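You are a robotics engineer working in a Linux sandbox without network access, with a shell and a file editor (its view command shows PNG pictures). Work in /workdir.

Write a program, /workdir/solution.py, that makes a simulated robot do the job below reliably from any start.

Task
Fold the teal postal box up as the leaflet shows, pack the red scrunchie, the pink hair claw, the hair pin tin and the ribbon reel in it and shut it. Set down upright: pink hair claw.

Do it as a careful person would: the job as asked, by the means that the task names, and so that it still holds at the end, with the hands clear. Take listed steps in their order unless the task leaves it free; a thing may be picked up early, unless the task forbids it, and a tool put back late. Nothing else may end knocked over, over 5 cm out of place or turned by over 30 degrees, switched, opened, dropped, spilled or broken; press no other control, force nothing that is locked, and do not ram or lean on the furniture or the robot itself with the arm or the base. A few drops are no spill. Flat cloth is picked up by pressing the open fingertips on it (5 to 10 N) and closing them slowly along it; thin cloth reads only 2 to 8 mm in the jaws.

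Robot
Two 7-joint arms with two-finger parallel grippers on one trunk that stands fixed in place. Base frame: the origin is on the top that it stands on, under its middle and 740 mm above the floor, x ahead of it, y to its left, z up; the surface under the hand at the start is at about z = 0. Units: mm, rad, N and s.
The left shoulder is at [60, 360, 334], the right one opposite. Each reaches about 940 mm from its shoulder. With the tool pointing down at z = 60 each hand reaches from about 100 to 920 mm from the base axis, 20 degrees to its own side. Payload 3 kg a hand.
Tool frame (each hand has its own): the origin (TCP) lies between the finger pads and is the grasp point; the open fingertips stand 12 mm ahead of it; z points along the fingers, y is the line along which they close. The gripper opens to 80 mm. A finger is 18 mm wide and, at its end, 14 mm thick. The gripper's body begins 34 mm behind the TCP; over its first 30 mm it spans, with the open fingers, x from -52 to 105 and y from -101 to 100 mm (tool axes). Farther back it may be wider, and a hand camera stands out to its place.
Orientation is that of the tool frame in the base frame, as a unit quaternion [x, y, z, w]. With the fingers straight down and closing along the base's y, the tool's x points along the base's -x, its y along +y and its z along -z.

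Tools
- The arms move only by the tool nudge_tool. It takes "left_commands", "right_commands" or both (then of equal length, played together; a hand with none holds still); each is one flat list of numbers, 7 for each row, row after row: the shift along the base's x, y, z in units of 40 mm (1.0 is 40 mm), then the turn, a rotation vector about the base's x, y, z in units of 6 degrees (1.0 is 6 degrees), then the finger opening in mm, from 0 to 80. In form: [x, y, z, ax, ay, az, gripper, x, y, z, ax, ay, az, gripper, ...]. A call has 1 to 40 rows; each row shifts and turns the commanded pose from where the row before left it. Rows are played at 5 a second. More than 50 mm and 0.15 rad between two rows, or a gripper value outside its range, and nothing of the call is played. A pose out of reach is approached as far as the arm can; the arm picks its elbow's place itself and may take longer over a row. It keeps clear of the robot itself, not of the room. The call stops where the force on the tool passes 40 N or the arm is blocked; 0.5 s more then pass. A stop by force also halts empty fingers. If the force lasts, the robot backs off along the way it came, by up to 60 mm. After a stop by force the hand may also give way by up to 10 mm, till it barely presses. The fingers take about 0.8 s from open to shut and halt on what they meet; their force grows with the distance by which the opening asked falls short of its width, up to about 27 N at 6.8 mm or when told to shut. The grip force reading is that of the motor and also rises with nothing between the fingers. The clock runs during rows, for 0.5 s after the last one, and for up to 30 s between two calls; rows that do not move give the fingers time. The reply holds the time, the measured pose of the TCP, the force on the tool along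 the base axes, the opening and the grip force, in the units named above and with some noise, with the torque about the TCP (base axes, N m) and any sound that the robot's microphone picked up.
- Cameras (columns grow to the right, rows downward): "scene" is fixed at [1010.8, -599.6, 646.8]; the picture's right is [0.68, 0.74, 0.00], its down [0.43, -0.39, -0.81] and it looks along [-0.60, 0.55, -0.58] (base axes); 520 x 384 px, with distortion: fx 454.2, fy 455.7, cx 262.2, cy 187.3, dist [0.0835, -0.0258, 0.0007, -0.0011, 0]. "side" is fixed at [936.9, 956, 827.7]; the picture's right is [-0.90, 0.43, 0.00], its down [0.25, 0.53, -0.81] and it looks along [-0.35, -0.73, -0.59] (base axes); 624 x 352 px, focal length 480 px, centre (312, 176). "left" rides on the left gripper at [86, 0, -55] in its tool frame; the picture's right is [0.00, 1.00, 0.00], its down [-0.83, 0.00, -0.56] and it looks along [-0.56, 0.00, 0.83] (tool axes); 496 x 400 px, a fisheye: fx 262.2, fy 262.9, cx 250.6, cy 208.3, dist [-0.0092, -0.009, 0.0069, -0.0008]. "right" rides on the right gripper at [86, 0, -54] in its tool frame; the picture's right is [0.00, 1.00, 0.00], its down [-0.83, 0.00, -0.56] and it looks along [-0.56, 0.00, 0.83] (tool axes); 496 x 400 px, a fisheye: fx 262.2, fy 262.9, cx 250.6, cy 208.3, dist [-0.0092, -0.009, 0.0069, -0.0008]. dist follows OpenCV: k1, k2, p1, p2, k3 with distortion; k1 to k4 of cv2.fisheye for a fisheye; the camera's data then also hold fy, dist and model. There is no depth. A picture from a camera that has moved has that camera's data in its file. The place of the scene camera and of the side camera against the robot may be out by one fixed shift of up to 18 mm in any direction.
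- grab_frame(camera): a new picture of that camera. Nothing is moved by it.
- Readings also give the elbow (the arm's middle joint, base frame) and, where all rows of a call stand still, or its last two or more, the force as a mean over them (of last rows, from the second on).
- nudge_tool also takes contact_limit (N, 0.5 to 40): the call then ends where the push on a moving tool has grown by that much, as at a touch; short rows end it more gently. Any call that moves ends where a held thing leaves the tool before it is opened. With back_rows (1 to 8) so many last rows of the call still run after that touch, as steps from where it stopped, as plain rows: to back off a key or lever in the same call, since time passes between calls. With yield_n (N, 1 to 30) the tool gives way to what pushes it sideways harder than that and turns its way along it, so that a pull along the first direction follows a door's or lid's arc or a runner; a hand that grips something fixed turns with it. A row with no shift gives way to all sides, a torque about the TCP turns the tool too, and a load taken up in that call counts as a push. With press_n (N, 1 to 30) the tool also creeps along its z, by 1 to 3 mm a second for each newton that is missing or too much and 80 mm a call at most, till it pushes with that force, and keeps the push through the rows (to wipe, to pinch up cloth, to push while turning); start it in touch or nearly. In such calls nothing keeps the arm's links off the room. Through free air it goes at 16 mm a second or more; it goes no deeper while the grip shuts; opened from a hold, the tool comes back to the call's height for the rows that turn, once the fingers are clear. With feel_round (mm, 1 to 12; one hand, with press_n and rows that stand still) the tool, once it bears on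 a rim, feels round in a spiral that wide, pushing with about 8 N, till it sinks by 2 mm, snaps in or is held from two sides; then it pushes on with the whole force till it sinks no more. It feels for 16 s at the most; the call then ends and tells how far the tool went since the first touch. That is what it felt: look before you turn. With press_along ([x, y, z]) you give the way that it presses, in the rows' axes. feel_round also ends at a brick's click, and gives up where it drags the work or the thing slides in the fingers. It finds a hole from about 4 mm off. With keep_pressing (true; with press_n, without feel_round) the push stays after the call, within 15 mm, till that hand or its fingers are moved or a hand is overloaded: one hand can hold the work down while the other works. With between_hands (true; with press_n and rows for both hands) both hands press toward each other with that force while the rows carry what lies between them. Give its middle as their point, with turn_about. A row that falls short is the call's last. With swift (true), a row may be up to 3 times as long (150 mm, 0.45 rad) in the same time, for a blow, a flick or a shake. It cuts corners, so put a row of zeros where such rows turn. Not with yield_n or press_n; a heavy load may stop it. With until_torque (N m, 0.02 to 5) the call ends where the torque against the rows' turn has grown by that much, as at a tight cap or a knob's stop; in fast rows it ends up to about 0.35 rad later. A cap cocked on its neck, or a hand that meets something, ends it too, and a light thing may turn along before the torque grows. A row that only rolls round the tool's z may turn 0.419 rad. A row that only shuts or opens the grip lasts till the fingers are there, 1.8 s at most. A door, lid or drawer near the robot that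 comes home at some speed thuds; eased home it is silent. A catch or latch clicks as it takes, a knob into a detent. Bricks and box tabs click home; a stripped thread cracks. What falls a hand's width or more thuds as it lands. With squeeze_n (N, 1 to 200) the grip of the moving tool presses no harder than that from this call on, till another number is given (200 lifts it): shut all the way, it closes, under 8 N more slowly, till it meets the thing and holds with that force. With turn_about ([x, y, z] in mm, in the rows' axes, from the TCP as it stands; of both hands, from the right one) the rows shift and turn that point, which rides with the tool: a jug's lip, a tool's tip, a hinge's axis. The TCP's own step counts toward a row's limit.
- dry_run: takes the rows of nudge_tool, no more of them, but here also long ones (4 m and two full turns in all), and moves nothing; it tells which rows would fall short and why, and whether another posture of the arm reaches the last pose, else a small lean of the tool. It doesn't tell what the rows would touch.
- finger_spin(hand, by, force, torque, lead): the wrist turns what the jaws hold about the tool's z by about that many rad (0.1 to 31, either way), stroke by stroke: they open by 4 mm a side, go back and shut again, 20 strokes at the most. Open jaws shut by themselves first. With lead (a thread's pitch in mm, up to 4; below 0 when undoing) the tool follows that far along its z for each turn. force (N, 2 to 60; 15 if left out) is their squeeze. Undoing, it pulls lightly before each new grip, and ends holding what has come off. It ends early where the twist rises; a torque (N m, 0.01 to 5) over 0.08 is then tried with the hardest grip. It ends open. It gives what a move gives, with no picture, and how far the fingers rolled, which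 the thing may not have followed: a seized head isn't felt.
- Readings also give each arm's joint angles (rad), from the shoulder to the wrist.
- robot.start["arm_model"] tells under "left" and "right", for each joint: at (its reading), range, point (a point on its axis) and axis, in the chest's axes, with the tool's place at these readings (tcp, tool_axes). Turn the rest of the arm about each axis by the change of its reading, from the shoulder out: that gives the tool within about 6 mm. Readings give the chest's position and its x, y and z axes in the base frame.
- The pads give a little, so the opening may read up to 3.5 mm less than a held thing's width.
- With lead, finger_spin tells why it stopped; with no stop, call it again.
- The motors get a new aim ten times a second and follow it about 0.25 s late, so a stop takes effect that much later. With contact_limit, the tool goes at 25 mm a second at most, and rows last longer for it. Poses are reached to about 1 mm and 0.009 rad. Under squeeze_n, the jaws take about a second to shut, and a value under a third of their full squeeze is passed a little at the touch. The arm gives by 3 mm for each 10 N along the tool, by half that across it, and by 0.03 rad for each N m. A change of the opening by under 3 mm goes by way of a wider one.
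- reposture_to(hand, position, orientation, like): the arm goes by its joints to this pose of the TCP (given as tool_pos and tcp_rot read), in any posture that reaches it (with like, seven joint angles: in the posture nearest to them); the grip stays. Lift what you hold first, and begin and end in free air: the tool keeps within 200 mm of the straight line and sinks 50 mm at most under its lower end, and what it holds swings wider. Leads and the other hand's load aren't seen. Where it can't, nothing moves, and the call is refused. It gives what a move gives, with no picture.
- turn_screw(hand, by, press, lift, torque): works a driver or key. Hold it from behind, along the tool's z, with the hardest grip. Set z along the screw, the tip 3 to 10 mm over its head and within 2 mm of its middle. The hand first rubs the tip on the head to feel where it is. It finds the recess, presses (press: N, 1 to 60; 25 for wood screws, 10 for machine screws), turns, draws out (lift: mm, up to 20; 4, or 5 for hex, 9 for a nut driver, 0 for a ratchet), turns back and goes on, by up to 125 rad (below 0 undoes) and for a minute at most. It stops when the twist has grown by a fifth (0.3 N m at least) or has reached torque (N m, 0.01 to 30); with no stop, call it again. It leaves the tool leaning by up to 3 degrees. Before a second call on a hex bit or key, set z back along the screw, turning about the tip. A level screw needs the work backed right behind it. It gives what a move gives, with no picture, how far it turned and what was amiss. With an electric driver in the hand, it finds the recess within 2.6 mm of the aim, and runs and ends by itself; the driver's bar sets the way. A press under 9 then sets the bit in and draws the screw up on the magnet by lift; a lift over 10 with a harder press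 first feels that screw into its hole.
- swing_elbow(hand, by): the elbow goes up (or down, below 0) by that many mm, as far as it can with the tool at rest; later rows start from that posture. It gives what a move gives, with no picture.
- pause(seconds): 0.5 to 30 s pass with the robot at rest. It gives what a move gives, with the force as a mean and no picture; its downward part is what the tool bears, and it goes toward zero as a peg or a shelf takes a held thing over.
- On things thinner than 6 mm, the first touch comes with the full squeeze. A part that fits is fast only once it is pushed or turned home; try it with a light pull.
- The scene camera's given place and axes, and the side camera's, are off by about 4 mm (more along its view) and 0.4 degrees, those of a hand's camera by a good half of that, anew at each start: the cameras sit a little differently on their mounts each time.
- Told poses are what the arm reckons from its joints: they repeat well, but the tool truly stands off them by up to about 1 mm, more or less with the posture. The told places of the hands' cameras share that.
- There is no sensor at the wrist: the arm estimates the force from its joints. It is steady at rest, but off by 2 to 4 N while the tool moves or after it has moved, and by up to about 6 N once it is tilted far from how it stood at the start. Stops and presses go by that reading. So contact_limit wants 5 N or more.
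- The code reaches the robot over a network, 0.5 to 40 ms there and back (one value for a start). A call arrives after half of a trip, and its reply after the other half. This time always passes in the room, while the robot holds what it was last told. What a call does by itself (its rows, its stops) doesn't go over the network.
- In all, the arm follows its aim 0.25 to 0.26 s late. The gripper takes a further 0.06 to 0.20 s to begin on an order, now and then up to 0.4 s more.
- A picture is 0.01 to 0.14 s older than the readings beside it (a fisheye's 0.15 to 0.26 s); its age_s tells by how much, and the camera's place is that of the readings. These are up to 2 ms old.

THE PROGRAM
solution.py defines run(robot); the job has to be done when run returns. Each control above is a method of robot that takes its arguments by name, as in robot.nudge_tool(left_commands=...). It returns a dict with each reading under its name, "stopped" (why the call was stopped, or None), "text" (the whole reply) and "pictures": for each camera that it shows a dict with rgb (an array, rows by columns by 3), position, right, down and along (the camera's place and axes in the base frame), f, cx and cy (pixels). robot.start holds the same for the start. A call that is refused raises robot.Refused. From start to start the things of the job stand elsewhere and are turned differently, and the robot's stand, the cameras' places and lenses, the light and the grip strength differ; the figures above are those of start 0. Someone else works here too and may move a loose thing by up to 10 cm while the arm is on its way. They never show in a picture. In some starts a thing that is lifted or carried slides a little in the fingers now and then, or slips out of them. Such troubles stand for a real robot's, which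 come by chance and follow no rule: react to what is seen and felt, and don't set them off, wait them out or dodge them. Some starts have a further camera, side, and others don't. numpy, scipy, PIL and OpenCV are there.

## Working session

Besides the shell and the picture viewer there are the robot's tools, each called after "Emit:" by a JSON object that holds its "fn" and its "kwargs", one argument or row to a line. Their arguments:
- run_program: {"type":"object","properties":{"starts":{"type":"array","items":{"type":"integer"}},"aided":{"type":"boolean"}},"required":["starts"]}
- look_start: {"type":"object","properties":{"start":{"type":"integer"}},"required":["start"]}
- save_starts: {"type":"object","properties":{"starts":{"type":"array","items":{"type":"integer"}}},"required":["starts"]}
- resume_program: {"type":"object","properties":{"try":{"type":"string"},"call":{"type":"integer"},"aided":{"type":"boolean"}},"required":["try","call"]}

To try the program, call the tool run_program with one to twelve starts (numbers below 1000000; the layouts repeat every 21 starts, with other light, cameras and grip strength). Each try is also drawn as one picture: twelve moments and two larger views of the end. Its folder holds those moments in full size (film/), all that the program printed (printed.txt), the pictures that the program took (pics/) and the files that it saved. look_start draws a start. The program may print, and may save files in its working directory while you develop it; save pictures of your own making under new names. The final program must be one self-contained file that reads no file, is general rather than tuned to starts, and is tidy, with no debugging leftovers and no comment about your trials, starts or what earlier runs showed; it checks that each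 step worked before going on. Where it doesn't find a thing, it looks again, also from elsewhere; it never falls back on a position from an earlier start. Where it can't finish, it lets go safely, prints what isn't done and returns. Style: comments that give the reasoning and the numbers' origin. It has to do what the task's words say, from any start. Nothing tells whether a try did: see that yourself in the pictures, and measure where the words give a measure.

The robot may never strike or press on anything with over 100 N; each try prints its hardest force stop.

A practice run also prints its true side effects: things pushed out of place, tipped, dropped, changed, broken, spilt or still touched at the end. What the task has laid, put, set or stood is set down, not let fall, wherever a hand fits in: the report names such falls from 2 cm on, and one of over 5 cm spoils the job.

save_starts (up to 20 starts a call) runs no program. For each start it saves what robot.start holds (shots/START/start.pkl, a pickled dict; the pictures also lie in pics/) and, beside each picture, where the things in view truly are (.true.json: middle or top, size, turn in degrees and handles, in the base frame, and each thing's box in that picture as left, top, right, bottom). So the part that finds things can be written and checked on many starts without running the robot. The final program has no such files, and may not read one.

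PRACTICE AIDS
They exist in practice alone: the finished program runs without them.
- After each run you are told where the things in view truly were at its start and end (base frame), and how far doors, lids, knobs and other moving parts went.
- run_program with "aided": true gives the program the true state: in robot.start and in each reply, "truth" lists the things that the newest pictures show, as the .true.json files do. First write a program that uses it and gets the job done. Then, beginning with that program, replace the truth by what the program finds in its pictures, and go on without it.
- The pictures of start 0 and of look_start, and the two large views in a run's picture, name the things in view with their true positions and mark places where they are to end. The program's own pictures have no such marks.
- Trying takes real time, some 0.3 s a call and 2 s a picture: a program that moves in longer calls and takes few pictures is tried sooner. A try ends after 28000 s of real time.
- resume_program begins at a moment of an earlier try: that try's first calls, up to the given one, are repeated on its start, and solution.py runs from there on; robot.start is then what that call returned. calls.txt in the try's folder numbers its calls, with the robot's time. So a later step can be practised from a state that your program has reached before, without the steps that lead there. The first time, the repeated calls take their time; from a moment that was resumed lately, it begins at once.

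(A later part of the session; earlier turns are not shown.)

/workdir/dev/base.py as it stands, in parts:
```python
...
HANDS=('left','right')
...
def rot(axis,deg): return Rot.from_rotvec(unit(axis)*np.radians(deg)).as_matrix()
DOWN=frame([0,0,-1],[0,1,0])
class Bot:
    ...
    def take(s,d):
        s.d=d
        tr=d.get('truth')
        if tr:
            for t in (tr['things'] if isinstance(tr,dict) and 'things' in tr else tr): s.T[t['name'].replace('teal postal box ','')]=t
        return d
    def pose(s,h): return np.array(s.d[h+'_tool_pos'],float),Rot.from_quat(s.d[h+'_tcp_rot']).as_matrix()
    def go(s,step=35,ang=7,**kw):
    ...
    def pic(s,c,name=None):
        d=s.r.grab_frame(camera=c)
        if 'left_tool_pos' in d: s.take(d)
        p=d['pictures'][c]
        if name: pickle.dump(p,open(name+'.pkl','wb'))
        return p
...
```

View /workdir/tmp/a.png

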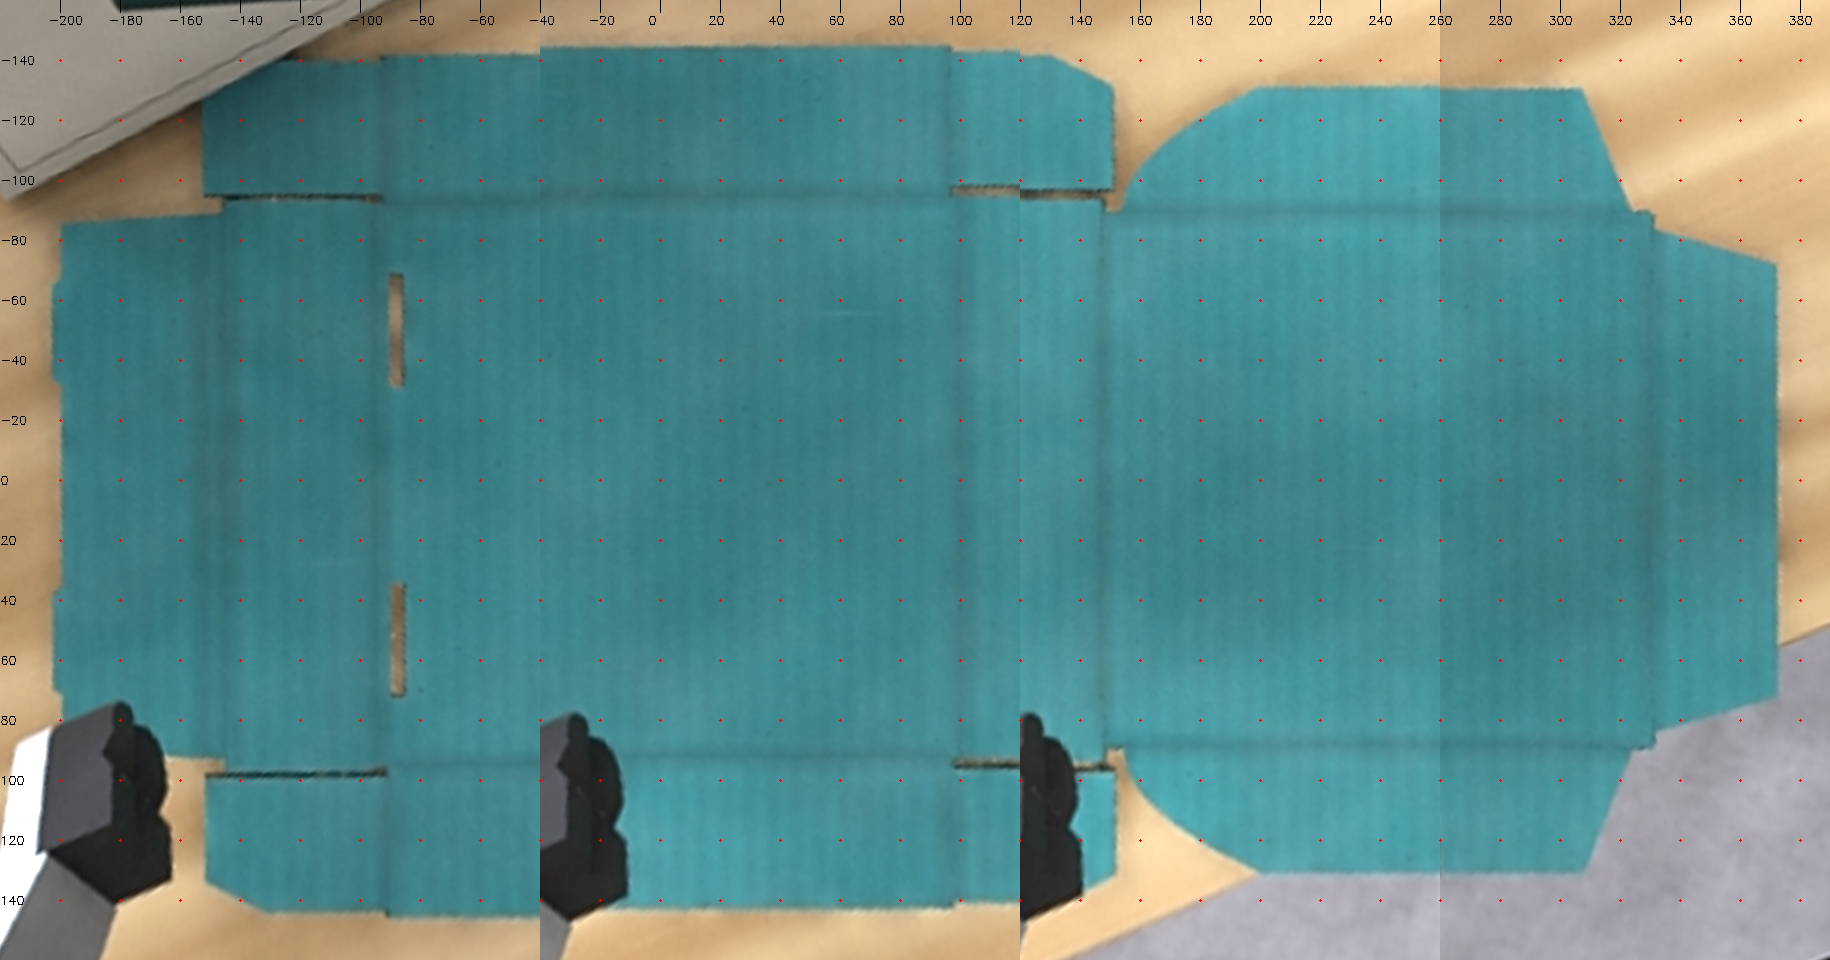

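```bash
cd /workdir; cat >> dev/base.py <<'E'
NAMES=['left side','right side','left front ear','right front ear','left back ear','right back ear','front wall','wall top','inner wall','back wall','lid','left lid wing','right lid wing','lid flap']
SHORT=['LS','RS','LFE','RFE','LBE','RBE','FW','WT','IW','BW','LID','LW','RW','FL']
def show(b,tag=''):
    B=b.T['teal postal box']; d=b.d
    print(tag,'t%.0f'%d['t'],'box',B['centre'],B['yaw'],B['tilt'],' '.join('%s%.0f'%(s,b.T[n]['now']) for s,n in zip(SHORT,NAMES) if n in b.T and abs(b.T[n]['now'])>0.5),'| L',np.array(d['left_tool_pos']),np.array(d['left_force']),'R',np.array(d['right_tool_pos']),np.array(d['right_force']),[ (k,d[k]) for k in d if 'sound' in k or 'heard' in k])
def boxframe(b):
    B=b.T['teal postal box']; c=np.array(B['centre']); c[2]=0
    return c,rot([0,0,1],B['yaw'])
E
cat > dev/e1.py <<'E'
def run(robot):
    b=Bot(robot)
    c,B=boxframe(b)
    p,R=b.pose('left'); p2,R2=b.pose('right')
    b.go(left=([p[0],p[1],380],R,30),right=([p2[0],p2[1],420],R2,80))
    b.go(right=([500,-450,420],R2,80))
    t=c+B@[-60,-60,0]
    R=rot([0,0,1],-60)@DOWN
    b.go(left=([300,100,380],R,30)); b.go(left=(t+[0,0,300],R,30)); b.pic('left'); b.pic('scene')
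    d=b.go(left=(t+[0,0,20],R,30)); show(b); print(d['left_joint angles'])
    d=b.take(robot.nudge_tool(left_commands=[0,0,0,0,0,0,30]*8,press_n=8)); show(b)
    for i in range(4):
        d=b.take(robot.nudge_tool(left_commands=[0.1,0.05,0,0,0,0,30]*3,press_n=8+i*4)); show(b,d['stopped'])
    b.go(left=(t+[0,0,200],R,30)); show(b); b.pic('left')
E
cat dev/base.py dev/e1.py > solution.py
```

```text
(no output)
```

Emit:
{"fn": "run_program", "kwargs": {
  "starts": [2,7],
  "aided": true
}}

```text
start 2: the program ran to its end; ended at 22 s after 14 calls; force stops 3, the hardest at 40 N; side effects: none; picture: runs/005_start2/film.png
truly, at the start (base frame, mm): teal postal box middle [70.0, -178.0, 2.0], turned 177.0 degrees; red scrunchie middle [102.0, 140.0, 14.0], its own corners [[78.0, 154.0, 14.0], [85.0, 118.0, 13.0], [128.0, 125.0, 13.0], [123.0, 159.0, 14.0]], 71% lying open; teal postal box inside top [70.0, -179.0, 3.0], turned 177.0 degrees; pink hair claw middle [93.0, 221.0, 19.0], turned -83.0 degrees; hair pin tin middle [182.0, 232.0, 14.0], turned -83.0 degrees; ribbon reel middle [192.0, 150.0, 15.0], turned -83.0 degrees; box leaflet middle [470.0, -99.0, 133.0], turned -98.0 degrees
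truly, at the end (base frame, mm): teal postal box middle [80.0, -174.0, 2.0], turned 176.0 degrees; red scrunchie middle [102.0, 140.0, 14.0], its own corners [[78.0, 154.0, 14.0], [85.0, 118.0, 13.0], [128.0, 125.0, 13.0], [123.0, 159.0, 14.0]], 71% lying open; teal postal box inside top [80.0, -175.0, 3.0], turned 176.0 degrees; pink hair claw middle [93.0, 221.0, 19.0], turned -83.0 degrees; hair pin tin middle [182.0, 232.0, 14.0], turned -83.0 degrees; ribbon reel middle [192.0, 150.0, 15.0], turned -83.0 degrees; teal postal box front wall middle [89.0, -53.0, 2.0], turned to 0.1 degrees (shut 90.0, open 0.0); teal postal box left side middle [196.0, -183.0, 2.0], turned to 0.0 degrees (shut 90.0, open 0.0); teal postal box left front ear middle [205.0, -60.0, 2.0], turned to 0.0 degrees (shut 90.0, open 0.0); teal postal box wall top middle [92.0, -25.0, 2.0], turned to -0.0 degrees (shut 90.0, open 0.0); teal postal box inner wall middle [94.0, 2.0, 2.0], turned to -0.0 degrees (shut 90.0, open 0.0); teal postal box right side middle [-36.0, -165.0, 2.0], turned to 0.0 degrees (shut 90.0, open 0.0); teal postal box right front ear middle [-26.0, -43.0, 2.0], turned to 0.0 degrees (shut 90.0, open 0.0); teal postal box back wall middle [71.0, -294.0, 2.0], turned to -0.0 degrees (shut 90.0, open 0.0); teal postal box left back ear middle [186.0, -303.0, 2.0], turned to 0.0 degrees (shut 90.0, open 0.0); teal postal box right back ear middle [-45.0, -285.0, 2.0], turned to 0.0 degrees (shut 90.0, open 0.0)
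truly, parts that move: teal postal box left front ear turns from 90 (shut) to 0 (open) degrees: -0 at the start, -0 to 0.1 on the way, 0 at the end; teal postal box inner wall turns from 90 (shut) to 0 (open) degrees: 0 at the start, 0 to 0 on the way, -0 at the end; teal postal box left side turns from 90 (shut) to 0 (open) degrees: 0 at the start, 0 to 0 on the way, 0 at the end; teal postal box front wall turns from 90 (shut) to 0 (open) degrees: -0 at the start, -0 to 0.1 on the way, 0.1 at the end; teal postal box wall top turns from 90 (shut) to 0 (open) degrees: -0 at the start, -0 to -0 on the way, -0 at the end; teal postal box right side turns from 90 (shut) to 0 (open) degrees: -0 at the start, -0 to -0 on the way, 0 at the end; teal postal box right front ear turns from 90 (shut) to 0 (open) degrees: -0 at the start, -0 to -0 on the way, 0 at the end; teal postal box left back ear turns from 90 (shut) to 0 (open) degrees: 0 at the start, 0 to 0 on the way, 0 at the end
 t13 box [70.0, -178.0, 2.0] 177.0 0  | L [ 133.3 -121.2   19. ] [ 0.1 -0.1 -0.6] R [ 501.1 -450.2  420.1] [-0.1 -0.1  0.2] []
[0.709, 0.611, 0.59, 2.332, -0.873, 0.426, 0.988]
 t15 box [70.0, -178.0, 2.0] 177.0 0  | L [ 133.9 -121.    15.6] [ 3.1 -1.4  5.9] R [ 501.1 -450.2  420.2] [ 0.1  0.1 -0.2] []
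stopped in row 3 (left hand): the force on the tool passed its limit at 40 N (the readings are from after the stop); the commanded pose is now the measured one t16 box [71.0, -177.0, 2.0] 176.0 0  | L [ 141.  -117.6   15.7] [ 0.6 -0.6  0.1] R [ 501.2 -450.3  420. ] [ 0.  -0.3 -0.2] []
None t18 box [75.0, -175.0, 2.0] 176.0 0  | L [ 151.3 -112.3   15.5] [-4.9  0.3 11.6] R [ 501.1 -450.3  420. ] [ 0.3 -0.7  0.3] []
stopped in row 3 (left hand): the force on the tool passed its limit at 40 N (the readings are from after the stop); the commanded pose is now the measured one t19 box [78.0, -174.0, 2.0] 176.0 0  | L [ 157.5 -109.3   15.6] [-0.6  0.   0.4] R [ 501.2 -450.3  420. ] [-0.2 -0.6  0. ] []
stopped in row 3 (left hand): the force on the tool passed its limit at 40 N (the readings are from after the stop); the commanded pose is now the measured one t20 box [80.0, -174.0, 2.0] 176.0 0  | L [ 162.  -108.    15.6] [ 0.2 -0.2  1.4] R [ 501.2 -450.4  420. ] [-0.2 -1.5 -0.3] []
 t22 box [80.0, -174.0, 2.0] 176.0 0  | L [ 133.6 -121.   200.2] [-0.2 -0.4  0.3] R [ 501.1 -450.3  420. ] [-0.9 -0.8 -0.2] []

start 7: the program ran to its end; ended at 19 s after 14 calls; force stops 2, the hardest at 40 N; side effects: none; picture: runs/005_start7/film.png
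truly, at the start (base frame, mm): teal postal box middle [178.0, -178.0, 2.0], turned 171.0 degrees; red scrunchie middle [98.0, 129.0, 14.0], its own corners [[73.0, 143.0, 14.0], [81.0, 107.0, 13.0], [124.0, 116.0, 13.0], [118.0, 149.0, 14.0]], 72% lying open; teal postal box inside top [178.0, -180.0, 3.0], turned 171.0 degrees; pink hair claw middle [86.0, 211.0, 19.0], turned -82.0 degrees; hair pin tin middle [175.0, 223.0, 14.0], turned -82.0 degrees; ribbon reel middle [187.0, 142.0, 15.0], turned -82.0 degrees; box leaflet middle [484.0, -72.0, 133.0], turned -85.0 degrees; teal postal box left front ear middle [312.0, -76.0, 2.0], turned to -0.0 degrees (shut 90.0, open 0.0); teal postal box left side middle [293.0, -197.0, 2.0], turned to 0.0 degrees (shut 90.0, open 0.0); teal postal box left back ear middle [274.0, -316.0, 2.0], turned to 0.0 degrees (shut 90.0, open 0.0); teal postal box front wall middle [197.0, -59.0, 2.0], turned to -0.0 degrees (shut 90.0, open 0.0); teal postal box wall top middle [202.0, -31.0, 2.0], turned to -0.0 degrees (shut 90.0, open 0.0); teal postal box inner wall middle [206.0, -4.0, 2.0], turned to 0.0 degrees (shut 90.0, open 0.0)
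truly, at the end (base frame, mm): teal postal box middle [191.0, -174.0, 2.0], turned 170.0 degrees; red scrunchie middle [98.0, 129.0, 14.0], its own corners [[73.0, 143.0, 14.0], [81.0, 107.0, 13.0], [124.0, 116.0, 13.0], [118.0, 149.0, 14.0]], 72% lying open; teal postal box inside top [191.0, -176.0, 3.0], turned 170.0 degrees; pink hair claw middle [86.0, 211.0, 19.0], turned -82.0 degrees; hair pin tin middle [175.0, 223.0, 14.0], turned -82.0 degrees; ribbon reel middle [187.0, 142.0, 15.0], turned -82.0 degrees; teal postal box front wall middle [213.0, -55.0, 2.0], turned to 0.1 degrees (shut 90.0, open 0.0); teal postal box left side middle [306.0, -195.0, 2.0], turned to 0.0 degrees (shut 90.0, open 0.0); teal postal box left front ear middle [327.0, -75.0, 2.0], turned to 0.1 degrees (shut 90.0, open 0.0); teal postal box wall top middle [218.0, -28.0, 2.0], turned to -0.0 degrees (shut 90.0, open 0.0); teal postal box inner wall middle [223.0, -1.0, 2.0], turned to -0.0 degrees (shut 90.0, open 0.0); teal postal box right side middle [77.0, -154.0, 2.0], turned to 0.0 degrees (shut 90.0, open 0.0); box leaflet middle [484.0, -72.0, 133.0], turned -85.0 degrees; teal postal box right front ear middle [99.0, -33.0, 2.0], turned to 0.0 degrees (shut 90.0, open 0.0); teal postal box back wall middle [170.0, -294.0, 2.0], turned to 0.0 degrees (shut 90.0, open 0.0); teal postal box left back ear middle [284.0, -314.0, 2.0], turned to 0.0 degrees (shut 90.0, open 0.0)
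truly, parts that move: teal postal box left front ear turns from 90 (shut) to 0 (open) degrees: -0 at the start, -0 to 0.1 on the way, 0.1 at the end; teal postal box left side turns from 90 (shut) to 0 (open) degrees: 0 at the start, 0 to 0.1 on the way, 0 at the end; teal postal box left back ear turns from 90 (shut) to 0 (open) degrees: 0 at the start, 0 to 0 on the way, 0 at the end; teal postal box front wall turns from 90 (shut) to 0 (open) degrees: -0 at the start, -0 to 0.1 on the way, 0.1 at the end; teal postal box wall top turns from 90 (shut) to 0 (open) degrees: -0 at the start, -0 to -0 on the way, -0 at the end; teal postal box inner wall turns from 90 (shut) to 0 (open) degrees: 0 at the start, 0 to 0 on the way, -0 at the end; teal postal box right side turns from 90 (shut) to 0 (open) degrees: 0 at the start, 0 to 0 on the way, 0 at the end; teal postal box right front ear turns from 90 (shut) to 0 (open) degrees: -0 at the start, -0 to -0 on the way, 0 at the end
 t11 box [178.0, -178.0, 2.0] 171.0 0  | L [ 246.2 -127.6   20.3] [ 1.5  1.5 -1.3] R [ 500.  -449.5  420.4] [ 1.4 -0.1  0.8] []
[0.794, 0.578, 0.347, 2.255, -0.513, 0.382, 0.522]
 t13 box [178.0, -179.0, 2.0] 171.0 0  | L [ 246.5 -127.6   15.4] [-1.4  4.6  7.3] R [ 500.  -449.5  420.4] [-0.4 -1.4  0.3] []
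None t14 box [183.0, -177.0, 2.0] 171.0 0  | L [ 258.2 -122.9   15.3] [-5.5  0.8  5.5] R [ 500.  -449.5  420.4] [ 0.4 -0.8 -1.4] []
None t15 box [187.0, -176.0, 2.0] 170.0 0  | L [ 269.1 -116.8   15.5] [-7.2 -0.4 11.4] R [ 500.  -449.5  420.4] [ 0.9 -0.7 -1.6] []
stopped in row 3 (left hand): the force on the tool passed its limit at 40 N (the readings are from after the stop); the commanded pose is now the measured one t16 box [189.0, -175.0, 2.0] 170.0 0  | L [ 273.2 -114.9   15.2] [-0.9  0.5 -1.9] R [ 500.  -449.5  420.3] [ 1.8  0.7 -2.3] []
stopped in row 3 (left hand): the force on the tool passed its limit at 40 N (the readings are from after the stop); the commanded pose is now the measured one t17 box [192.0, -174.0, 2.0] 170.0 0  | L [ 276.3 -115.1   15.3] [-0.8  1.3 -1.5] R [ 500.  -449.6  420.4] [ 1.   0.2 -3.8] []
 t19 box [191.0, -174.0, 2.0] 170.0 0  | L [ 246.1 -128.4  200.7] [-0.3 -0.5 -1. ] R [ 500.  -449.5  420.3] [ 0.9  0.7 -1.4] []
```

```bash
cd /workdir; cat > dev/e1.py <<'E'
def run(robot):
    b=Bot(robot)
    c,B=boxframe(b); B=rot([0,0,1],-3.3)
    W=lambda *p: c+B@np.array(p,float)
    b.go(left=(W(30,100,330),rot([0,1,0],34)@DOWN,0)); b.pic('left')
    RL=B@rot([1,0,0],-0)@DOWN
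    b.go(left=(W(158,40,200),RL,0))
    RR=B@rot([1,0,0],35)@rot([0,0,1],90)@DOWN
    b.go(right=(W(-20,-30,150),RR,30)); b.go(right=(W(-20,-30,22),RR,30))
    d=b.take(robot.nudge_tool(right_commands=[0,0,0,0,0,0,30]*8,press_n=15,press_along=[0,0,-1],keep_pressing=True)); show(b,'hold')
    b.go(left=(W(158,40,18),RL,0))
    d=b.take(robot.nudge_tool(left_commands=[0,0,0,0,0,0,0]*8,press_n=5)); show(b,'table')
    z=d['left_tool_pos'][2]+0.8
    b.go(left=(W(154,40,z),RL,0)); show(b)
    for u in (152,151,150,149,148.5):
        d=b.go(left=(W(u,40,z),RL,0)); show(b,u)
    for a in (3,6,10,15,20,30,45,60):
        A=np.radians(a)
        d=b.go(step=2,left=(W(91.5+49.5*np.cos(A)+7.5+1.5*np.sin(A),40,z+min(15,45*np.sin(A))),RL,0)); show(b,a)
    for u,z in ((125,35),(150,35),(115,40),(140,40),(102,45),(130,45),(90,50),(120,50),(80,50),(115,50),(70,50),(115,50)):
        d=b.go(step=4,left=(W(u,40,z),RL,0)); d=b.take(robot.pause(seconds=1)); show(b,u)
    d=b.take(robot.pause(seconds=20)); show(b,u)
    b.pic('side');b.pic('right')
E
cat dev/base.py dev/e1.py > solution.py
```

```text
(no output)
```

Emit:
{"fn": "run_program", "kwargs": {
  "starts": [3],
  "aided": true
}}

```text
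start 3: the program ran to its end; ended at 94 s after 49 calls; force stops 0; side effects: post box is still touched; post box front is still touched; picture: runs/006_start3/film.png
truly, at the start (base frame, mm): teal postal box middle [458.0, 33.0, 2.0], turned -3.0 degrees; red scrunchie middle [471.0, -222.0, 14.0], its own corners [[495.0, -237.0, 14.0], [489.0, -201.0, 13.0], [445.0, -207.0, 13.0], [449.0, -241.0, 14.0]], 72% lying open; teal postal box inside top [459.0, 35.0, 3.0], turned -3.0 degrees; pink hair claw middle [478.0, -304.0, 19.0], turned 95.0 degrees; hair pin tin middle [388.0, -312.0, 14.0], turned 95.0 degrees; ribbon reel middle [381.0, -231.0, 15.0], turned 95.0 degrees; teal postal box right side middle [574.0, 27.0, 2.0], turned to 0.0 degrees (shut 90.0, open 0.0); teal postal box right back ear middle [581.0, 147.0, 2.0], turned to 0.0 degrees (shut 90.0, open 0.0); teal postal box right front ear middle [567.0, -96.0, 2.0], turned to -0.0 degrees (shut 90.0, open 0.0); order tray middle [429.0, -267.0, 6.0], turned 95.0 degrees; teal postal box back wall middle [465.0, 154.0, 2.0], turned to -0.0 degrees (shut 90.0, open 0.0); teal postal box front wall middle [452.0, -88.0, 2.0], turned to -0.0 degrees (shut 90.0, open 0.0); teal postal box wall top middle [450.0, -116.0, 2.0], turned to -0.0 degrees (shut 90.0, open 0.0); teal postal box right lid wing middle [578.0, 267.0, 2.0], turned to 0.0 degrees (shut 90.0, open 0.0); teal postal box inner wall middle [448.0, -143.0, 2.0], turned to 0.0 degrees (shut 90.0, open 0.0); teal postal box lid middle [472.0, 270.0, 2.0], turned to 0.0 degrees (shut 90.0, open 0.0)
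truly, at the end (base frame, mm): teal postal box middle [459.0, 33.0, 2.0], turned -3.0 degrees; red scrunchie middle [471.0, -222.0, 14.0], its own corners [[495.0, -237.0, 14.0], [489.0, -201.0, 13.0], [445.0, -207.0, 13.0], [449.0, -241.0, 14.0]], 72% lying open; teal postal box inside top [459.0, 35.0, 3.0], turned -3.0 degrees; pink hair claw middle [478.0, -304.0, 19.0], turned 95.0 degrees; hair pin tin middle [388.0, -312.0, 14.0], turned 95.0 degrees; ribbon reel middle [381.0, -231.0, 15.0], turned 95.0 degrees; teal postal box right side middle [575.0, 26.0, 2.0], turned to 0.1 degrees (shut 90.0, open 0.0); teal postal box front wall middle [452.0, -88.0, 2.0], turned to 0.0 degrees (shut 90.0, open 0.0); teal postal box right back ear middle [581.0, 147.0, 2.0], turned to 0.0 degrees (shut 90.0, open 0.0); teal postal box left side middle [343.0, 39.0, 2.0], turned to 0.0 degrees (shut 90.0, open 0.0); teal postal box wall top middle [450.0, -116.0, 2.0], turned to 0.1 degrees (shut 90.0, open 0.0); teal postal box left front ear middle [336.0, -83.0, 2.0], turned to 0.0 degrees (shut 90.0, open 0.0); teal postal box back wall middle [466.0, 154.0, 2.0], turned to 0.0 degrees (shut 90.0, open 0.0); teal postal box inner wall middle [449.0, -143.0, 2.0], turned to -0.0 degrees (shut 90.0, open 0.0); teal postal box right front ear middle [568.0, -96.0, 2.0], turned to 0.0 degrees (shut 90.0, open 0.0); teal postal box left back ear middle [350.0, 160.0, 2.0], turned to 0.0 degrees (shut 90.0, open 0.0)
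truly, parts that move: teal postal box right side turns from 90 (shut) to 0 (open) degrees: 0 at the start, 0 to 6.5 on the way, 0.1 at the end; teal postal box right back ear turns from 90 (shut) to 0 (open) degrees: 0 at the start, 0 to 0 on the way, 0 at the end; teal postal box right front ear turns from 90 (shut) to 0 (open) degrees: -0 at the start, -0 to -0 on the way, 0 at the end; teal postal box back wall turns from 90 (shut) to 0 (open) degrees: -0 at the start, -0 to -0 on the way, 0 at the end; teal postal box front wall turns from 90 (shut) to 0 (open) degrees: -0 at the start, -0 to -0 on the way, 0 at the end; teal postal box wall top turns from 90 (shut) to 0 (open) degrees: -0 at the start, -0 to 0.1 on the way, 0.1 at the end; teal postal box right lid wing turns from 90 (shut) to 0 (open) degrees: 0 at the start, 0 to 0 on the way, 0 at the end; teal postal box inner wall turns from 90 (shut) to 0 (open) degrees: 0 at the start, 0 to 0 on the way, -0 at the end
9  65.2  14.5] [ 7.1 -0.7  1.2] R [436.7   4.1  17.8] [-5.6 -2.7 17.9] []
6 t21 box [458.0, 34.0, 2.0] -3.0 0 RS5 | L [608.6  65.3  18.1] [ 8.3 -1.4 -1.9] R [436.6   4.1  17.8] [-4.  -1.7 13.8] []
10 t22 box [458.0, 34.0, 2.0] -3.0 0 RS6 | L [608.2  64.2  20.6] [ 7.7  0.4 -3.6] R [436.4   4.3  17.9] [-4.1 -2.2 13.4] []
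15 t23 box [458.0, 34.0, 2.0] -3.0 0  | L [604.   62.7  24. ] [-1.1 -0.8  0. ] R [436.4   4.3  17.9] [-4.3 -2.2 13.4] []
20 t25 box [458.0, 34.0, 2.0] -3.0 0  | L [606.6  65.3  28.6] [-0.1 -2.6  0.7] R [436.4   4.3  17.9] [-4.5 -1.1 15.2] []
30 t26 box [458.0, 34.0, 2.0] -3.0 0  | L [602.8  64.7  27.6] [ 1.  -2.7  0.9] R [436.5   4.3  17.9] [-4.8 -1.2 14.7] []
45 t27 box [458.0, 34.0, 2.0] -3.0 0  | L [595.2  65.5  27.9] [-0.9 -2.2  0.3] R [436.5   4.3  17.9] [-4.4 -1.2 14.5] []
60 t28 box [458.0, 34.0, 2.0] -3.0 0  | L [585.1  65.   28. ] [ 1.9 -0.4  1.3] R [436.6   4.3  17.9] [-4.4 -1.2 14.7] []
125 t31 box [458.0, 34.0, 2.0] -3.0 0  | L [584.7  65.7  35.3] [ 1.7 -2.3  0.9] R [436.6   4.3  17.9] [-4.6 -0.7 14.8] []
150 t34 box [458.0, 34.0, 2.0] -3.0 0  | L [610.4  64.4  35.2] [ 0.6 -2.1 -0.4] R [436.7   4.3  17.9] [-4.4 -0.9 14.4] []
115 t38 box [458.0, 34.0, 2.0] -3.0 0  | L [575.7  66.2  39.7] [ 2.4 -1.5  0.4] R [436.8   4.3  17.9] [-3.8 -1.1 14.3] []
140 t42 box [458.0, 34.0, 2.0] -3.0 0  | L [599.8  64.7  39.9] [ 0. -3.  0.] R [436.8   4.3  17.9] [-3.8 -1.4 14.2] []
102 t46 box [458.0, 34.0, 2.0] -3.0 0  | L [561.5  67.   44.3] [ 0.9 -1.7  1.2] R [436.8   4.3  17.9] [-2.6 -1.2 15.8] []
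130 t49 box [458.0, 34.0, 2.0] -3.0 0  | L [590.1  65.3  45.5] [-0.3 -0.9  0.5] R [436.8   4.3  17.9] [-2.7 -0.9 15.7] []
90 t54 box [458.0, 34.0, 2.0] -3.0 0  | L [551.5  67.8  50.6] [ 1.1 -0.4  0.2] R [436.8   4.3  17.9] [-3.5 -1.3 15.7] []
120 t57 box [458.0, 34.0, 2.0] -3.0 0  | L [579.3  65.4  49.8] [-0.7 -1.4 -0.2] R [436.9   4.3  17.9] [-2.5 -0.8 15.9] []
80 t61 box [458.0, 34.0, 2.0] -3.0 0  | L [542.8  69.6  50.4] [7.  1.1 3.6] R [436.7   4.   17.9] [-4.3 -0.9 15.8] []
115 t65 box [458.0, 34.0, 2.0] -3.0 0  | L [572.8  65.   49.5] [-2.5 -2.4  0.8] R [437.    3.8  17.8] [-6.3 -3.  16. ] []
70 t69 box [458.0, 33.0, 2.0] -3.0 0  | L [530.8  70.1  50.3] [4.4 0.2 3.2] R [437.1   3.5  17.8] [-6.8 -2.8 16. ] []
115 t74 box [459.0, 33.0, 2.0] -3.0 0  | L [574.9  65.8  48.9] [ 0.6 -1.2  1.9] R [438.    2.8  17.9] [-2.2 -1.9 14.4] []
115 t94 box [459.0, 33.0, 2.0] -3.0 0  | L [574.9  65.8  48.9] [ 0.5 -2.2 -0.6] R [438.    2.9  17.9] [-2.5 -1.8 14.5] []
```

```bash
cd /workdir; cat $(ls -d runs/* | tail -1)/printed.txt
```

```text
hold t10 box [459.0, 33.0, 2.0] -3.0 0  | L [617.3  63.9 199.7] [-1.9 -2.1  1.7] R [437.1   3.9  17.9] [-1.6 -0.7 12.9] []
table t15 box [459.0, 33.0, 2.0] -3.0 0  | L [618.3  64.5  12.3] [ 0.1 -0.7  4. ] R [437.1   3.9  17.9] [-2.6 -0.7 14.6] []
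 t16 box [459.0, 33.0, 2.0] -3.0 0  | L [614.5  64.1  12.6] [ 3.1 -0.7  5.2] R [437.1   3.9  17.9] [-2.5 -0.2 14.5] []
152 t16 box [459.0, 33.0, 2.0] -3.0 0  | L [611.7  63.9  12.5] [ 2.5 -2.4  1.5] R [437.1   3.9  17.9] [-2.5 -0.3 14.6] []
151 t17 box [459.0, 33.0, 2.0] -3.0 0  | L [611.2  63.6  12.7] [ 2.5 -2.5  0.5] R [437.1   3.9  17.9] [-2.4 -0.3 14.7] []
150 t18 box [459.0, 33.0, 2.0] -3.0 0  | L [610.2  64.8  13.7] [ 0.  -3.  -1.1] R [437.1   3.9  17.9] [-2.6 -0.3 14.5] []
149 t19 box [458.0, 33.0, 2.0] -3.0 0 RS1 | L [609.7  64.3  13.9] [ 3.9 -3.   0.7] R [437.1   3.9  17.9] [-2.3 -0.3 14. ] []
148.5 t19 box [458.0, 33.0, 2.0] -3.0 0  | L [609.7  64.4  13.6] [ 4.5 -3.   1.4] R [437.1   3.9  17.9] [-2.4 -0.6 14.3] []
3 t20 box [458.0, 34.0, 2.0] -3.0 0 RS1 | L [608.9  65.2  14.5] [ 7.1 -0.7  1.2] R [436.7   4.1  17.8] [-5.6 -2.7 17.9] []
6 t21 box [458.0, 34.0, 2.0] -3.0 0 RS5 | L [608.6  65.3  18.1] [ 8.3 -1.4 -1.9] R [436.6   4.1  17.8] [-4.  -1.7 13.8] []
10 t22 box [458.0, 34.0, 2.0] -3.0 0 RS6 | L [608.2  64.2  20.6] [ 7.7  0.4 -3.6] R [436.4   4.3  17.9] [-4.1 -2.2 13.4] []
15 t23 box [458.0, 34.0, 2.0] -3.0 0  | L [604.   62.7  24. ] [-1.1 -0.8  0. ] R [436.4   4.3  17.9] [-4.3 -2.2 13.4] []
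20 t25 box [458.0, 34.0, 2.0] -3.0 0  | L [606.6  65.3  28.6] [-0.1 -2.6  0.7] R [436.4   4.3  17.9] [-4.5 -1.1 15.2] []
30 t26 box [458.0, 34.0, 2.0] -3.0 0  | L [602.8  64.7  27.6] [ 1.  -2.7  0.9] R [436.5   4.3  17.9] [-4.8 -1.2 14.7] []
45 t27 box [458.0, 34.0, 2.0] -3.0 0  | L [595.2  65.5  27.9] [-0.9 -2.2  0.3] R [436.5   4.3  17.9] [-4.4 -1.2 14.5] []
60 t28 box [458.0, 34.0, 2.0] -3.0 0  | L [585.1  65.   28. ] [ 1.9 -0.4  1.3] R [436.6   4.3  17.9] [-4.4 -1.2 14.7] []
125 t31 box [458.0, 34.0, 2.0] -3.0 0  | L [584.7  65.7  35.3] [ 1.7 -2.3  0.9] R [436.6   4.3  17.9] [-4.6 -0.7 14.8] []
150 t34 box [458.0, 34.0, 2.0] -3.0 0  | L [610.4  64.4  35.2] [ 0.6 -2.1 -0.4] R [436.7   4.3  17.9] [-4.4 -0.9 14.4] []
115 t38 box [458.0, 34.0, 2.0] -3.0 0  | L [575.7  66.2  39.7] [ 2.4 -1.5  0.4] R [436.8   4.3  17.9] [-3.8 -1.1 14.3] []
140 t42 box [458.0, 34.0, 2.0] -3.0 0  | L [599.8  64.7  39.9] [ 0. -3.  0.] R [436.8   4.3  17.9] [-3.8 -1.4 14.2] []
102 t46 box [458.0, 34.0, 2.0] -3.0 0  | L [561.5  67.   44.3] [ 0.9 -1.7  1.2] R [436.8   4.3  17.9] [-2.6 -1.2 15.8] []
130 t49 box [458.0, 34.0, 2.0] -3.0 0  | L [590.1  65.3  45.5] [-0.3 -0.9  0.5] R [436.8   4.3  17.9] [-2.7 -0.9 15.7] []
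90 t54 box [458.0, 34.0, 2.0] -3.0 0  | L [551.5  67.8  50.6] [ 1.1 -0.4  0.2] R [436.8   4.3  17.9] [-3.5 -1.3 15.7] []
120 t57 box [458.0, 34.0, 2.0] -3.0 0  | L [579.3  65.4  49.8] [-0.7 -1.4 -0.2] R [436.9   4.3  17.9] [-2.5 -0.8 15.9] []
80 t61 box [458.0, 34.0, 2.0] -3.0 0  | L [542.8  69.6  50.4] [7.  1.1 3.6] R [436.7   4.   17.9] [-4.3 -0.9 15.8] []
115 t65 box [458.0, 34.0, 2.0] -3.0 0  | L [572.8  65.   49.5] [-2.5 -2.4  0.8] R [437.    3.8  17.8] [-6.3 -3.  16. ] []
70 t69 box [458.0, 33.0, 2.0] -3.0 0  | L [530.8  70.1  50.3] [4.4 0.2 3.2] R [437.1   3.5  17.8] [-6.8 -2.8 16. ] []
115 t74 box [459.0, 33.0, 2.0] -3.0 0  | L [574.9  65.8  48.9] [ 0.6 -1.2  1.9] R [438.    2.8  17.9] [-2.2 -1.9 14.4] []
115 t94 box [459.0, 33.0, 2.0] -3.0 0  | L [574.9  65.8  48.9] [ 0.5 -2.2 -0.6] R [438.    2.9  17.9] [-2.5 -1.8 14.5] []
```

```bash
cd /workdir; cat >> dev/base.py <<'E'
class Bot(Bot):
    def __init__(s,robot):
        super().__init__(robot); s.cmd={}
        for h in HANDS: s.sync(h)
    def sync(s,h): s.cmd[h]=s.pose(h)
    def path(s,wps,step=35,ang=7,hold=0,**opt):
        """wps: list of dict(hand->(p,R,g)) optional 'step'"""
        hands=[h for h in HANDS if any(h in w for w in wps)]
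        cur={h:(*s.cmd[h],s.grip[h]) for h in hands}; rows=[]
        for w in wps:
            n=w.get('n',1); D={}
            for h in hands:
                p0,R0,g0=cur[h]; p,R,g=w.get(h,cur[h])
                p=p0 if p is None else np.asarray(p,float); R=R0 if R is None else R; g=g0 if g is None else g
                dp=p-p0; dr=Rot.from_matrix(R@R0.T).as_rotvec(); D[h]=(p0,R0,g0,dp,dr,g); cur[h]=(p,R,g)
                n=max(n,int(np.ceil(np.linalg.norm(dp)/w.get('step',step)-1e-6)),int(np.ceil(np.degrees(np.linalg.norm(dr))/w.get('ang',ang)-1e-6)))
            for i in range(1,n+1):
                rows.append({h:([*(dp/n/40),*(np.degrees(dr)/n/6),float(np.clip(g,0,80))],(p0+dp*i/n,Rot.from_rotvec(dr*i/n).as_matrix()@R0)) for h,(p0,R0,g0,dp,dr,g) in D.items()})
        rows+=[{h:([0]*6+[rows[-1][h][0][6]],rows[-1][h][1]) for h in hands}]*hold
        for k in range(0,len(rows),40):
            part=rows[k:k+40]
            d=s.take(s.r.nudge_tool(**{h+'_commands':[float(x) for r in part for x in r[h][0]] for h in hands},**opt))
            for h in hands: s.cmd[h]=part[-1][h][1]; s.grip[h]=part[-1][h][0][6]
            if d['stopped'] or 'press_n' in opt:
                for h in hands: s.sync(h)
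            if d['stopped']: print('STOP',d['stopped']); break
        return d
    def go(s,**kw):
        return s.path([{h:kw.pop(h) for h in HANDS if h in kw}],**kw)
    def press(s,h,n,along=(0,0,-1),rows=6,keep=False):
        return s.path([{h:(None,None,None),'n':rows}],press_n=n,press_along=[float(a) for a in along],**({'keep_pressing':True} if keep else {}))
import builtins
def print(*a):
    with open('log.txt','a') as f: builtins.print(*a,file=f)
E
cat > dev/e1.py <<'E'
def run(robot):
    b=Bot(robot)
    c,B=boxframe(b); B=rot([0,0,1],-3.3)
    W=lambda *p: c+B@np.array(p,float)
    b.go(left=(W(30,100,330),rot([0,1,0],34)@DOWN,0)); b.pic('left')
    RL=B@rot([0,1,0],4)@rot([0,0,1],-90)@DOWN
    g=70
    PAD=lambda u,z,R=RL:(W(u,60,z)-R@[0,g/2,12],R,g)
    b.go(left=PAD(148,200))
    RR=B@rot([1,0,0],35)@rot([0,0,1],90)@DOWN
    b.go(right=(W(20,-60,150),RR,50)); b.go(right=(W(20,-60,22),RR,50))
    b.press('right',20,keep=True); show(b,'hold')
    b.go(left=PAD(148,5),hold=1); show(b)
    b.go(left=PAD(148,1.3),hold=1); show(b)
    d=b.press('left',8,B@[-1,0,0],rows=8); show(b,'edge'); print(d['text'])
    for a in range(8):
        p,R=b.cmd['left']
        d=b.go(step=2,left=(p+[0,0,4],R,g),press_n=6,press_along=list(B@[-1,0,0])); show(b,a)
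    for u,z in ((145,32),(145,12),(125,12),(145,15),(115,30),(140,30),(105,40),(135,35),(93,40),(125,40),(80,42),(115,42),(70,42),(105,42),(60,35),(105,42)):
        d=b.go(step=4,left=PAD(u,z),hold=3);show(b,u)
    d=b.take(robot.pause(seconds=20)); show(b,u)
    b.pic('side');b.pic('left')
E
cat dev/base.py dev/e1.py > solution.py; echo 'cat $(ls -d /workdir/runs/* | tail -1)/log.txt' > dev/log; chmod +x dev/log
```

```text
(no output)
```

Emit:
{"fn": "run_program", "kwargs": {
  "starts": [3],
  "aided": true
}}

```text
start 3: the program ran to its end; ended at 90 s after 36 calls; force stops 0; side effects: post box is still touched; post box inner is still touched; picture: runs/007_start3/film.png
truly, at the start (base frame, mm): teal postal box middle [458.0, 33.0, 2.0], turned -3.0 degrees; red scrunchie middle [471.0, -222.0, 14.0], its own corners [[495.0, -237.0, 14.0], [489.0, -201.0, 13.0], [445.0, -207.0, 13.0], [449.0, -241.0, 14.0]], 72% lying open; teal postal box inside top [459.0, 35.0, 3.0], turned -3.0 degrees; pink hair claw middle [478.0, -304.0, 19.0], turned 95.0 degrees; hair pin tin middle [388.0, -312.0, 14.0], turned 95.0 degrees; ribbon reel middle [381.0, -231.0, 15.0], turned 95.0 degrees; teal postal box right side middle [574.0, 27.0, 2.0], turned to 0.0 degrees (shut 90.0, open 0.0); teal postal box right back ear middle [581.0, 147.0, 2.0], turned to 0.0 degrees (shut 90.0, open 0.0); teal postal box right front ear middle [567.0, -96.0, 2.0], turned to -0.0 degrees (shut 90.0, open 0.0); order tray middle [429.0, -267.0, 6.0], turned 95.0 degrees; teal postal box back wall middle [465.0, 154.0, 2.0], turned to -0.0 degrees (shut 90.0, open 0.0); teal postal box front wall middle [452.0, -88.0, 2.0], turned to -0.0 degrees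 (shut 90.0, open 0.0); teal postal box wall top middle [450.0, -116.0, 2.0], turned to -0.0 degrees (shut 90.0, open 0.0); teal postal box right lid wing middle [578.0, 267.0, 2.0], turned to 0.0 degrees (shut 90.0, open 0.0); teal postal box inner wall middle [448.0, -143.0, 2.0], turned to 0.0 degrees (shut 90.0, open 0.0); teal postal box lid middle [472.0, 270.0, 2.0], turned to 0.0 degrees (shut 90.0, open 0.0)
truly, at the end (base frame, mm): teal postal box middle [459.0, 34.0, 2.0], turned -3.0 degrees; red scrunchie middle [471.0, -222.0, 14.0], its own corners [[495.0, -237.0, 14.0], [489.0, -201.0, 13.0], [445.0, -207.0, 13.0], [449.0, -241.0, 14.0]], 72% lying open; teal postal box inside top [459.0, 35.0, 3.0], turned -3.0 degrees; pink hair claw middle [478.0, -304.0, 19.0], turned 95.0 degrees; hair pin tin middle [388.0, -312.0, 14.0], turned 95.0 degrees; ribbon reel middle [381.0, -231.0, 15.0], turned 95.0 degrees; teal postal box front wall middle [453.0, -87.0, 2.0], turned to 0.0 degrees (shut 90.0, open 0.0); teal postal box wall top middle [451.0, -115.0, 2.0], turned to -0.0 degrees (shut 90.0, open 0.0); teal postal box right side middle [575.0, 27.0, 2.0], turned to 0.3 degrees (shut 90.0, open 0.0); teal postal box right back ear middle [582.0, 148.0, 2.0], turned to 0.0 degrees (shut 90.0, open 0.0); teal postal box back wall middle [466.0, 155.0, 2.0], turned to 0.0 degrees (shut 90.0, open 0.0); teal postal box right front ear middle [569.0, -95.0, 2.0], turned to 0.0 degrees (shut 90.0, open 0.0); teal postal box inner wall middle [450.0, -143.0, 2.0], turned to 0.0 degrees (shut 90.0, open 0.0); teal postal box left front ear middle [337.0, -82.0, 2.0], turned to 0.0 degrees (shut 90.0, open 0.0); teal postal box left side middle [343.0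, 40.0, 2.0], turned to 0.0 degrees (shut 90.0, open 0.0); teal postal box right lid wing middle [578.0, 268.0, 2.0], turned to 0.0 degrees (shut 90.0, open 0.0)
truly, parts that move: teal postal box right side turns from 90 (shut) to 0 (open) degrees: 0 at the start, 0 to 1.8 on the way, 0.3 at the end; teal postal box right back ear turns from 90 (shut) to 0 (open) degrees: 0 at the start, 0 to 0 on the way, 0 at the end; teal postal box right front ear turns from 90 (shut) to 0 (open) degrees: -0 at the start, -0 to -0 on the way, 0 at the end; teal postal box back wall turns from 90 (shut) to 0 (open) degrees: -0 at the start, -0 to -0 on the way, 0 at the end; teal postal box front wall turns from 90 (shut) to 0 (open) degrees: -0 at the start, -0 to -0 on the way, 0 at the end; teal postal box wall top turns from 90 (shut) to 0 (open) degrees: -0 at the start, -0 to -0 on the way, -0 at the end; teal postal box right lid wing turns from 90 (shut) to 0 (open) degrees: 0 at the start, 0 to 0 on the way, 0 at the end; teal postal box inner wall turns from 90 (shut) to 0 (open) degrees: 0 at the start, 0 to 0 on the way, 0 at the end
```

```bash
cd /workdir; dev/log | grep -v '^right\|^chest' | cut -c1-150
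```

```text
hold t11 box [459.0, 34.0, 2.0] -3.0 0  | L [575.2  86.  213.8] [-0.1 -2.3  1.2] R [474.9 -28.7  17.7] [-5.3 -0.9 20.2] []
 t13 box [459.0, 34.0, 2.0] -3.0 0  | L [574.9  86.5  18.5] [ 0.4 -3.1  0.8] R [475.  -28.7  17.7] [-5.2 -0.8 20.1] []
 t14 box [459.0, 34.0, 2.0] -3.0 0  | L [575.2  86.1  15.6] [-0.1 -2.2  2. ] R [475.  -28.7  17.8] [-5.3 -1.  20.3] []
edge t16 box [459.0, 34.0, 2.0] -3.0 0  | L [567.6  86.5  15.6] [ 8.6 -0.8  3.6] R [475.  -28.7  17.8] [-5.3 -0.7 20.3] []
t: 16.4
left_tool_pos: [567.6, 86.5, 15.6]
left_tcp_rot: [0.726, 0.687, -0.022, -0.024]
left_force: [8.6, -0.8, 3.6]
left_mean force: [4.48, -0.83, 3.43]
left_wrist_torque: [0.04, -0.02, 0.02]
left_grip_width: 70.7
left_grasp_force: 3.1
left_joint angles: [0.312, 0.661, 0.168, 2.03, -0.159, 0.524, -1.038]
left_elbow: [301.9, 268.3, 532.8]
left joints allow a turn about the tool's z of: [3.142, -0.698]
0 t17 box [459.0, 34.0, 2.0] -3.0 0 RS2 | L [567.7  86.5  19. ] [ 5.7 -2.8 -0.4] R [474.9 -28.6  17.7] [-5.1 -0.9 20.6] []
1 t18 box [459.0, 34.0, 2.0] -3.0 0  | L [565.3  86.   22.9] [ 1.3 -2.4 -1. ] R [474.9 -28.6  17.7] [-5.2 -1.  20.8] []
2 t19 box [459.0, 34.0, 2.0] -3.0 0  | L [563.4  86.7  27. ] [ 1.6 -1.4 -1. ] R [475.  -28.6  17.7] [-5.2 -0.9 20.2] []
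3 t20 box [459.0, 34.0, 2.0] -3.0 0  | L [562.   86.5  31.6] [1.4 0.4 0.5] R [475.  -28.6  17.7] [-4.8 -0.8 19.9] []
4 t21 box [459.0, 34.0, 2.0] -3.0 0  | L [559.9  86.9  34.9] [ 1.6 -3.  -1. ] R [475.  -28.6  17.7] [-4.7 -0.5 19.6] []
5 t22 box [459.0, 34.0, 2.0] -3.0 0  | L [558.1  86.4  39.1] [ 2.8 -2.6 -1.3] R [475.  -28.6  17.8] [-4.7 -0.7 19.5] []
6 t23 box [459.0, 34.0, 2.0] -3.0 0  | L [556.2  87.3  43.1] [ 1.6 -1.8  0.8] R [475.  -28.6  17.8] [-4.6 -0.9 19.4] []
7 t24 box [459.0, 34.0, 2.0] -3.0 0  | L [553.9  87.6  47.3] [-0.4 -0.1 -0.6] R [475.  -28.6  17.8] [-4.7 -1.3 19.4] []
145 t26 box [459.0, 34.0, 2.0] -3.0 0  | L [573.   86.1  45.7] [-0.5 -2.8  0.6] R [475.1 -28.5  17.8] [-4.6 -1.  19.8] []
145 t28 box [459.0, 34.0, 2.0] -3.0 0  | L [572.6  85.6  26.4] [ 1.  -1.2  4.4] R [475.1 -28.5  17.8] [-4.3 -1.2 19.5] []
125 t30 box [459.0, 34.0, 2.0] -3.0 0  | L [553.1  86.9  25.9] [ 2.  -3.2  0.8] R [475.2 -28.5  17.8] [-4.3 -0.8 19.8] []
145 t32 box [459.0, 34.0, 2.0] -3.0 0  | L [572.4  86.1  29.3] [-1.2 -1.9  0. ] R [475.2 -28.5  17.8] [-4.5 -1.  19.5] []
115 t35 box [459.0, 34.0, 2.0] -3.0 0  | L [543.   87.8  44.3] [ 0.9 -2.7  0.6] R [475.2 -28.5  17.8] [-4.1 -1.  19.2] []
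140 t38 box [459.0, 34.0, 2.0] -3.0 0  | L [568.2  86.3  44.6] [-1.3 -2.5  2.8] R [475.3 -28.5  17.8] [-3.9 -1.3 19.1] []
105 t41 box [459.0, 34.0, 2.0] -3.0 0  | L [533.3  88.   54.4] [ 1.1 -1.3  1.3] R [475.3 -28.5  17.8] [-3.8 -1.3 19.3] []
135 t44 box [459.0, 34.0, 2.0] -3.0 0  | L [562.1  86.3  49.6] [-0.7 -1.1  0.4] R [475.4 -28.5  17.8] [-3.7 -1.2 18.9] []
93 t47 box [459.0, 34.0, 2.0] -3.0 0  | L [520.8  88.7  55.3] [ 1.4 -2.8  0.6] R [475.4 -28.5  17.8] [-3.8 -1.  19.2] []
125 t50 box [459.0, 34.0, 2.0] -3.0 0  | L [553.1  87.2  55.5] [ 0.7 -1.9 -1.1] R [475.4 -28.5  17.8] [-3.8 -1.2 19. ] []
80 t53 box [459.0, 34.0, 2.0] -3.0 0  | L [508.7  90.   57.7] [ 1.3 -0.3  0.3] R [475.2 -28.6  17.9] [-4.1 -1.5 19.3] []
115 t56 box [459.0, 34.0, 2.0] -3.0 0  | L [543.7  87.7  57.2] [-1.  -0.8 -0.7] R [475.2 -28.6  17.9] [-3.8 -1.3 19.3] []
70 t60 box [459.0, 34.0, 2.0] -3.0 0  | L [499.2  89.7  57.6] [ 2.9 -3.7  1.9] R [475.2 -28.6  17.9] [-3.5 -1.2 19.3] []
105 t63 box [459.0, 34.0, 2.0] -3.0 0  | L [534.1  88.3  57.3] [-1.1  0.6  0.5] R [475.2 -28.6  17.9] [-3.6 -1.5 19.4] []
60 t66 box [459.0, 34.0, 2.0] -3.0 0  | L [490.1  90.6  50.2] [ 1.3 -2.   0.5] R [475.3 -28.6  17.9] [-3.  -1.4 19.7] []
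105 t70 box [459.0, 34.0, 2.0] -3.0 0  | L [534.4  88.4  57.5] [-0.6 -1.1 -0.1] R [475.3 -28.6  17.9] [-3.2 -1.4 19.4] []
105 t90 box [459.0, 34.0, 2.0] -3.0 0  | L [534.4  88.4  57.5] [-0.2 -2.9 -0.4] R [475.4 -28.6  17.9] [-3.1 -1.4 19.4] []
```

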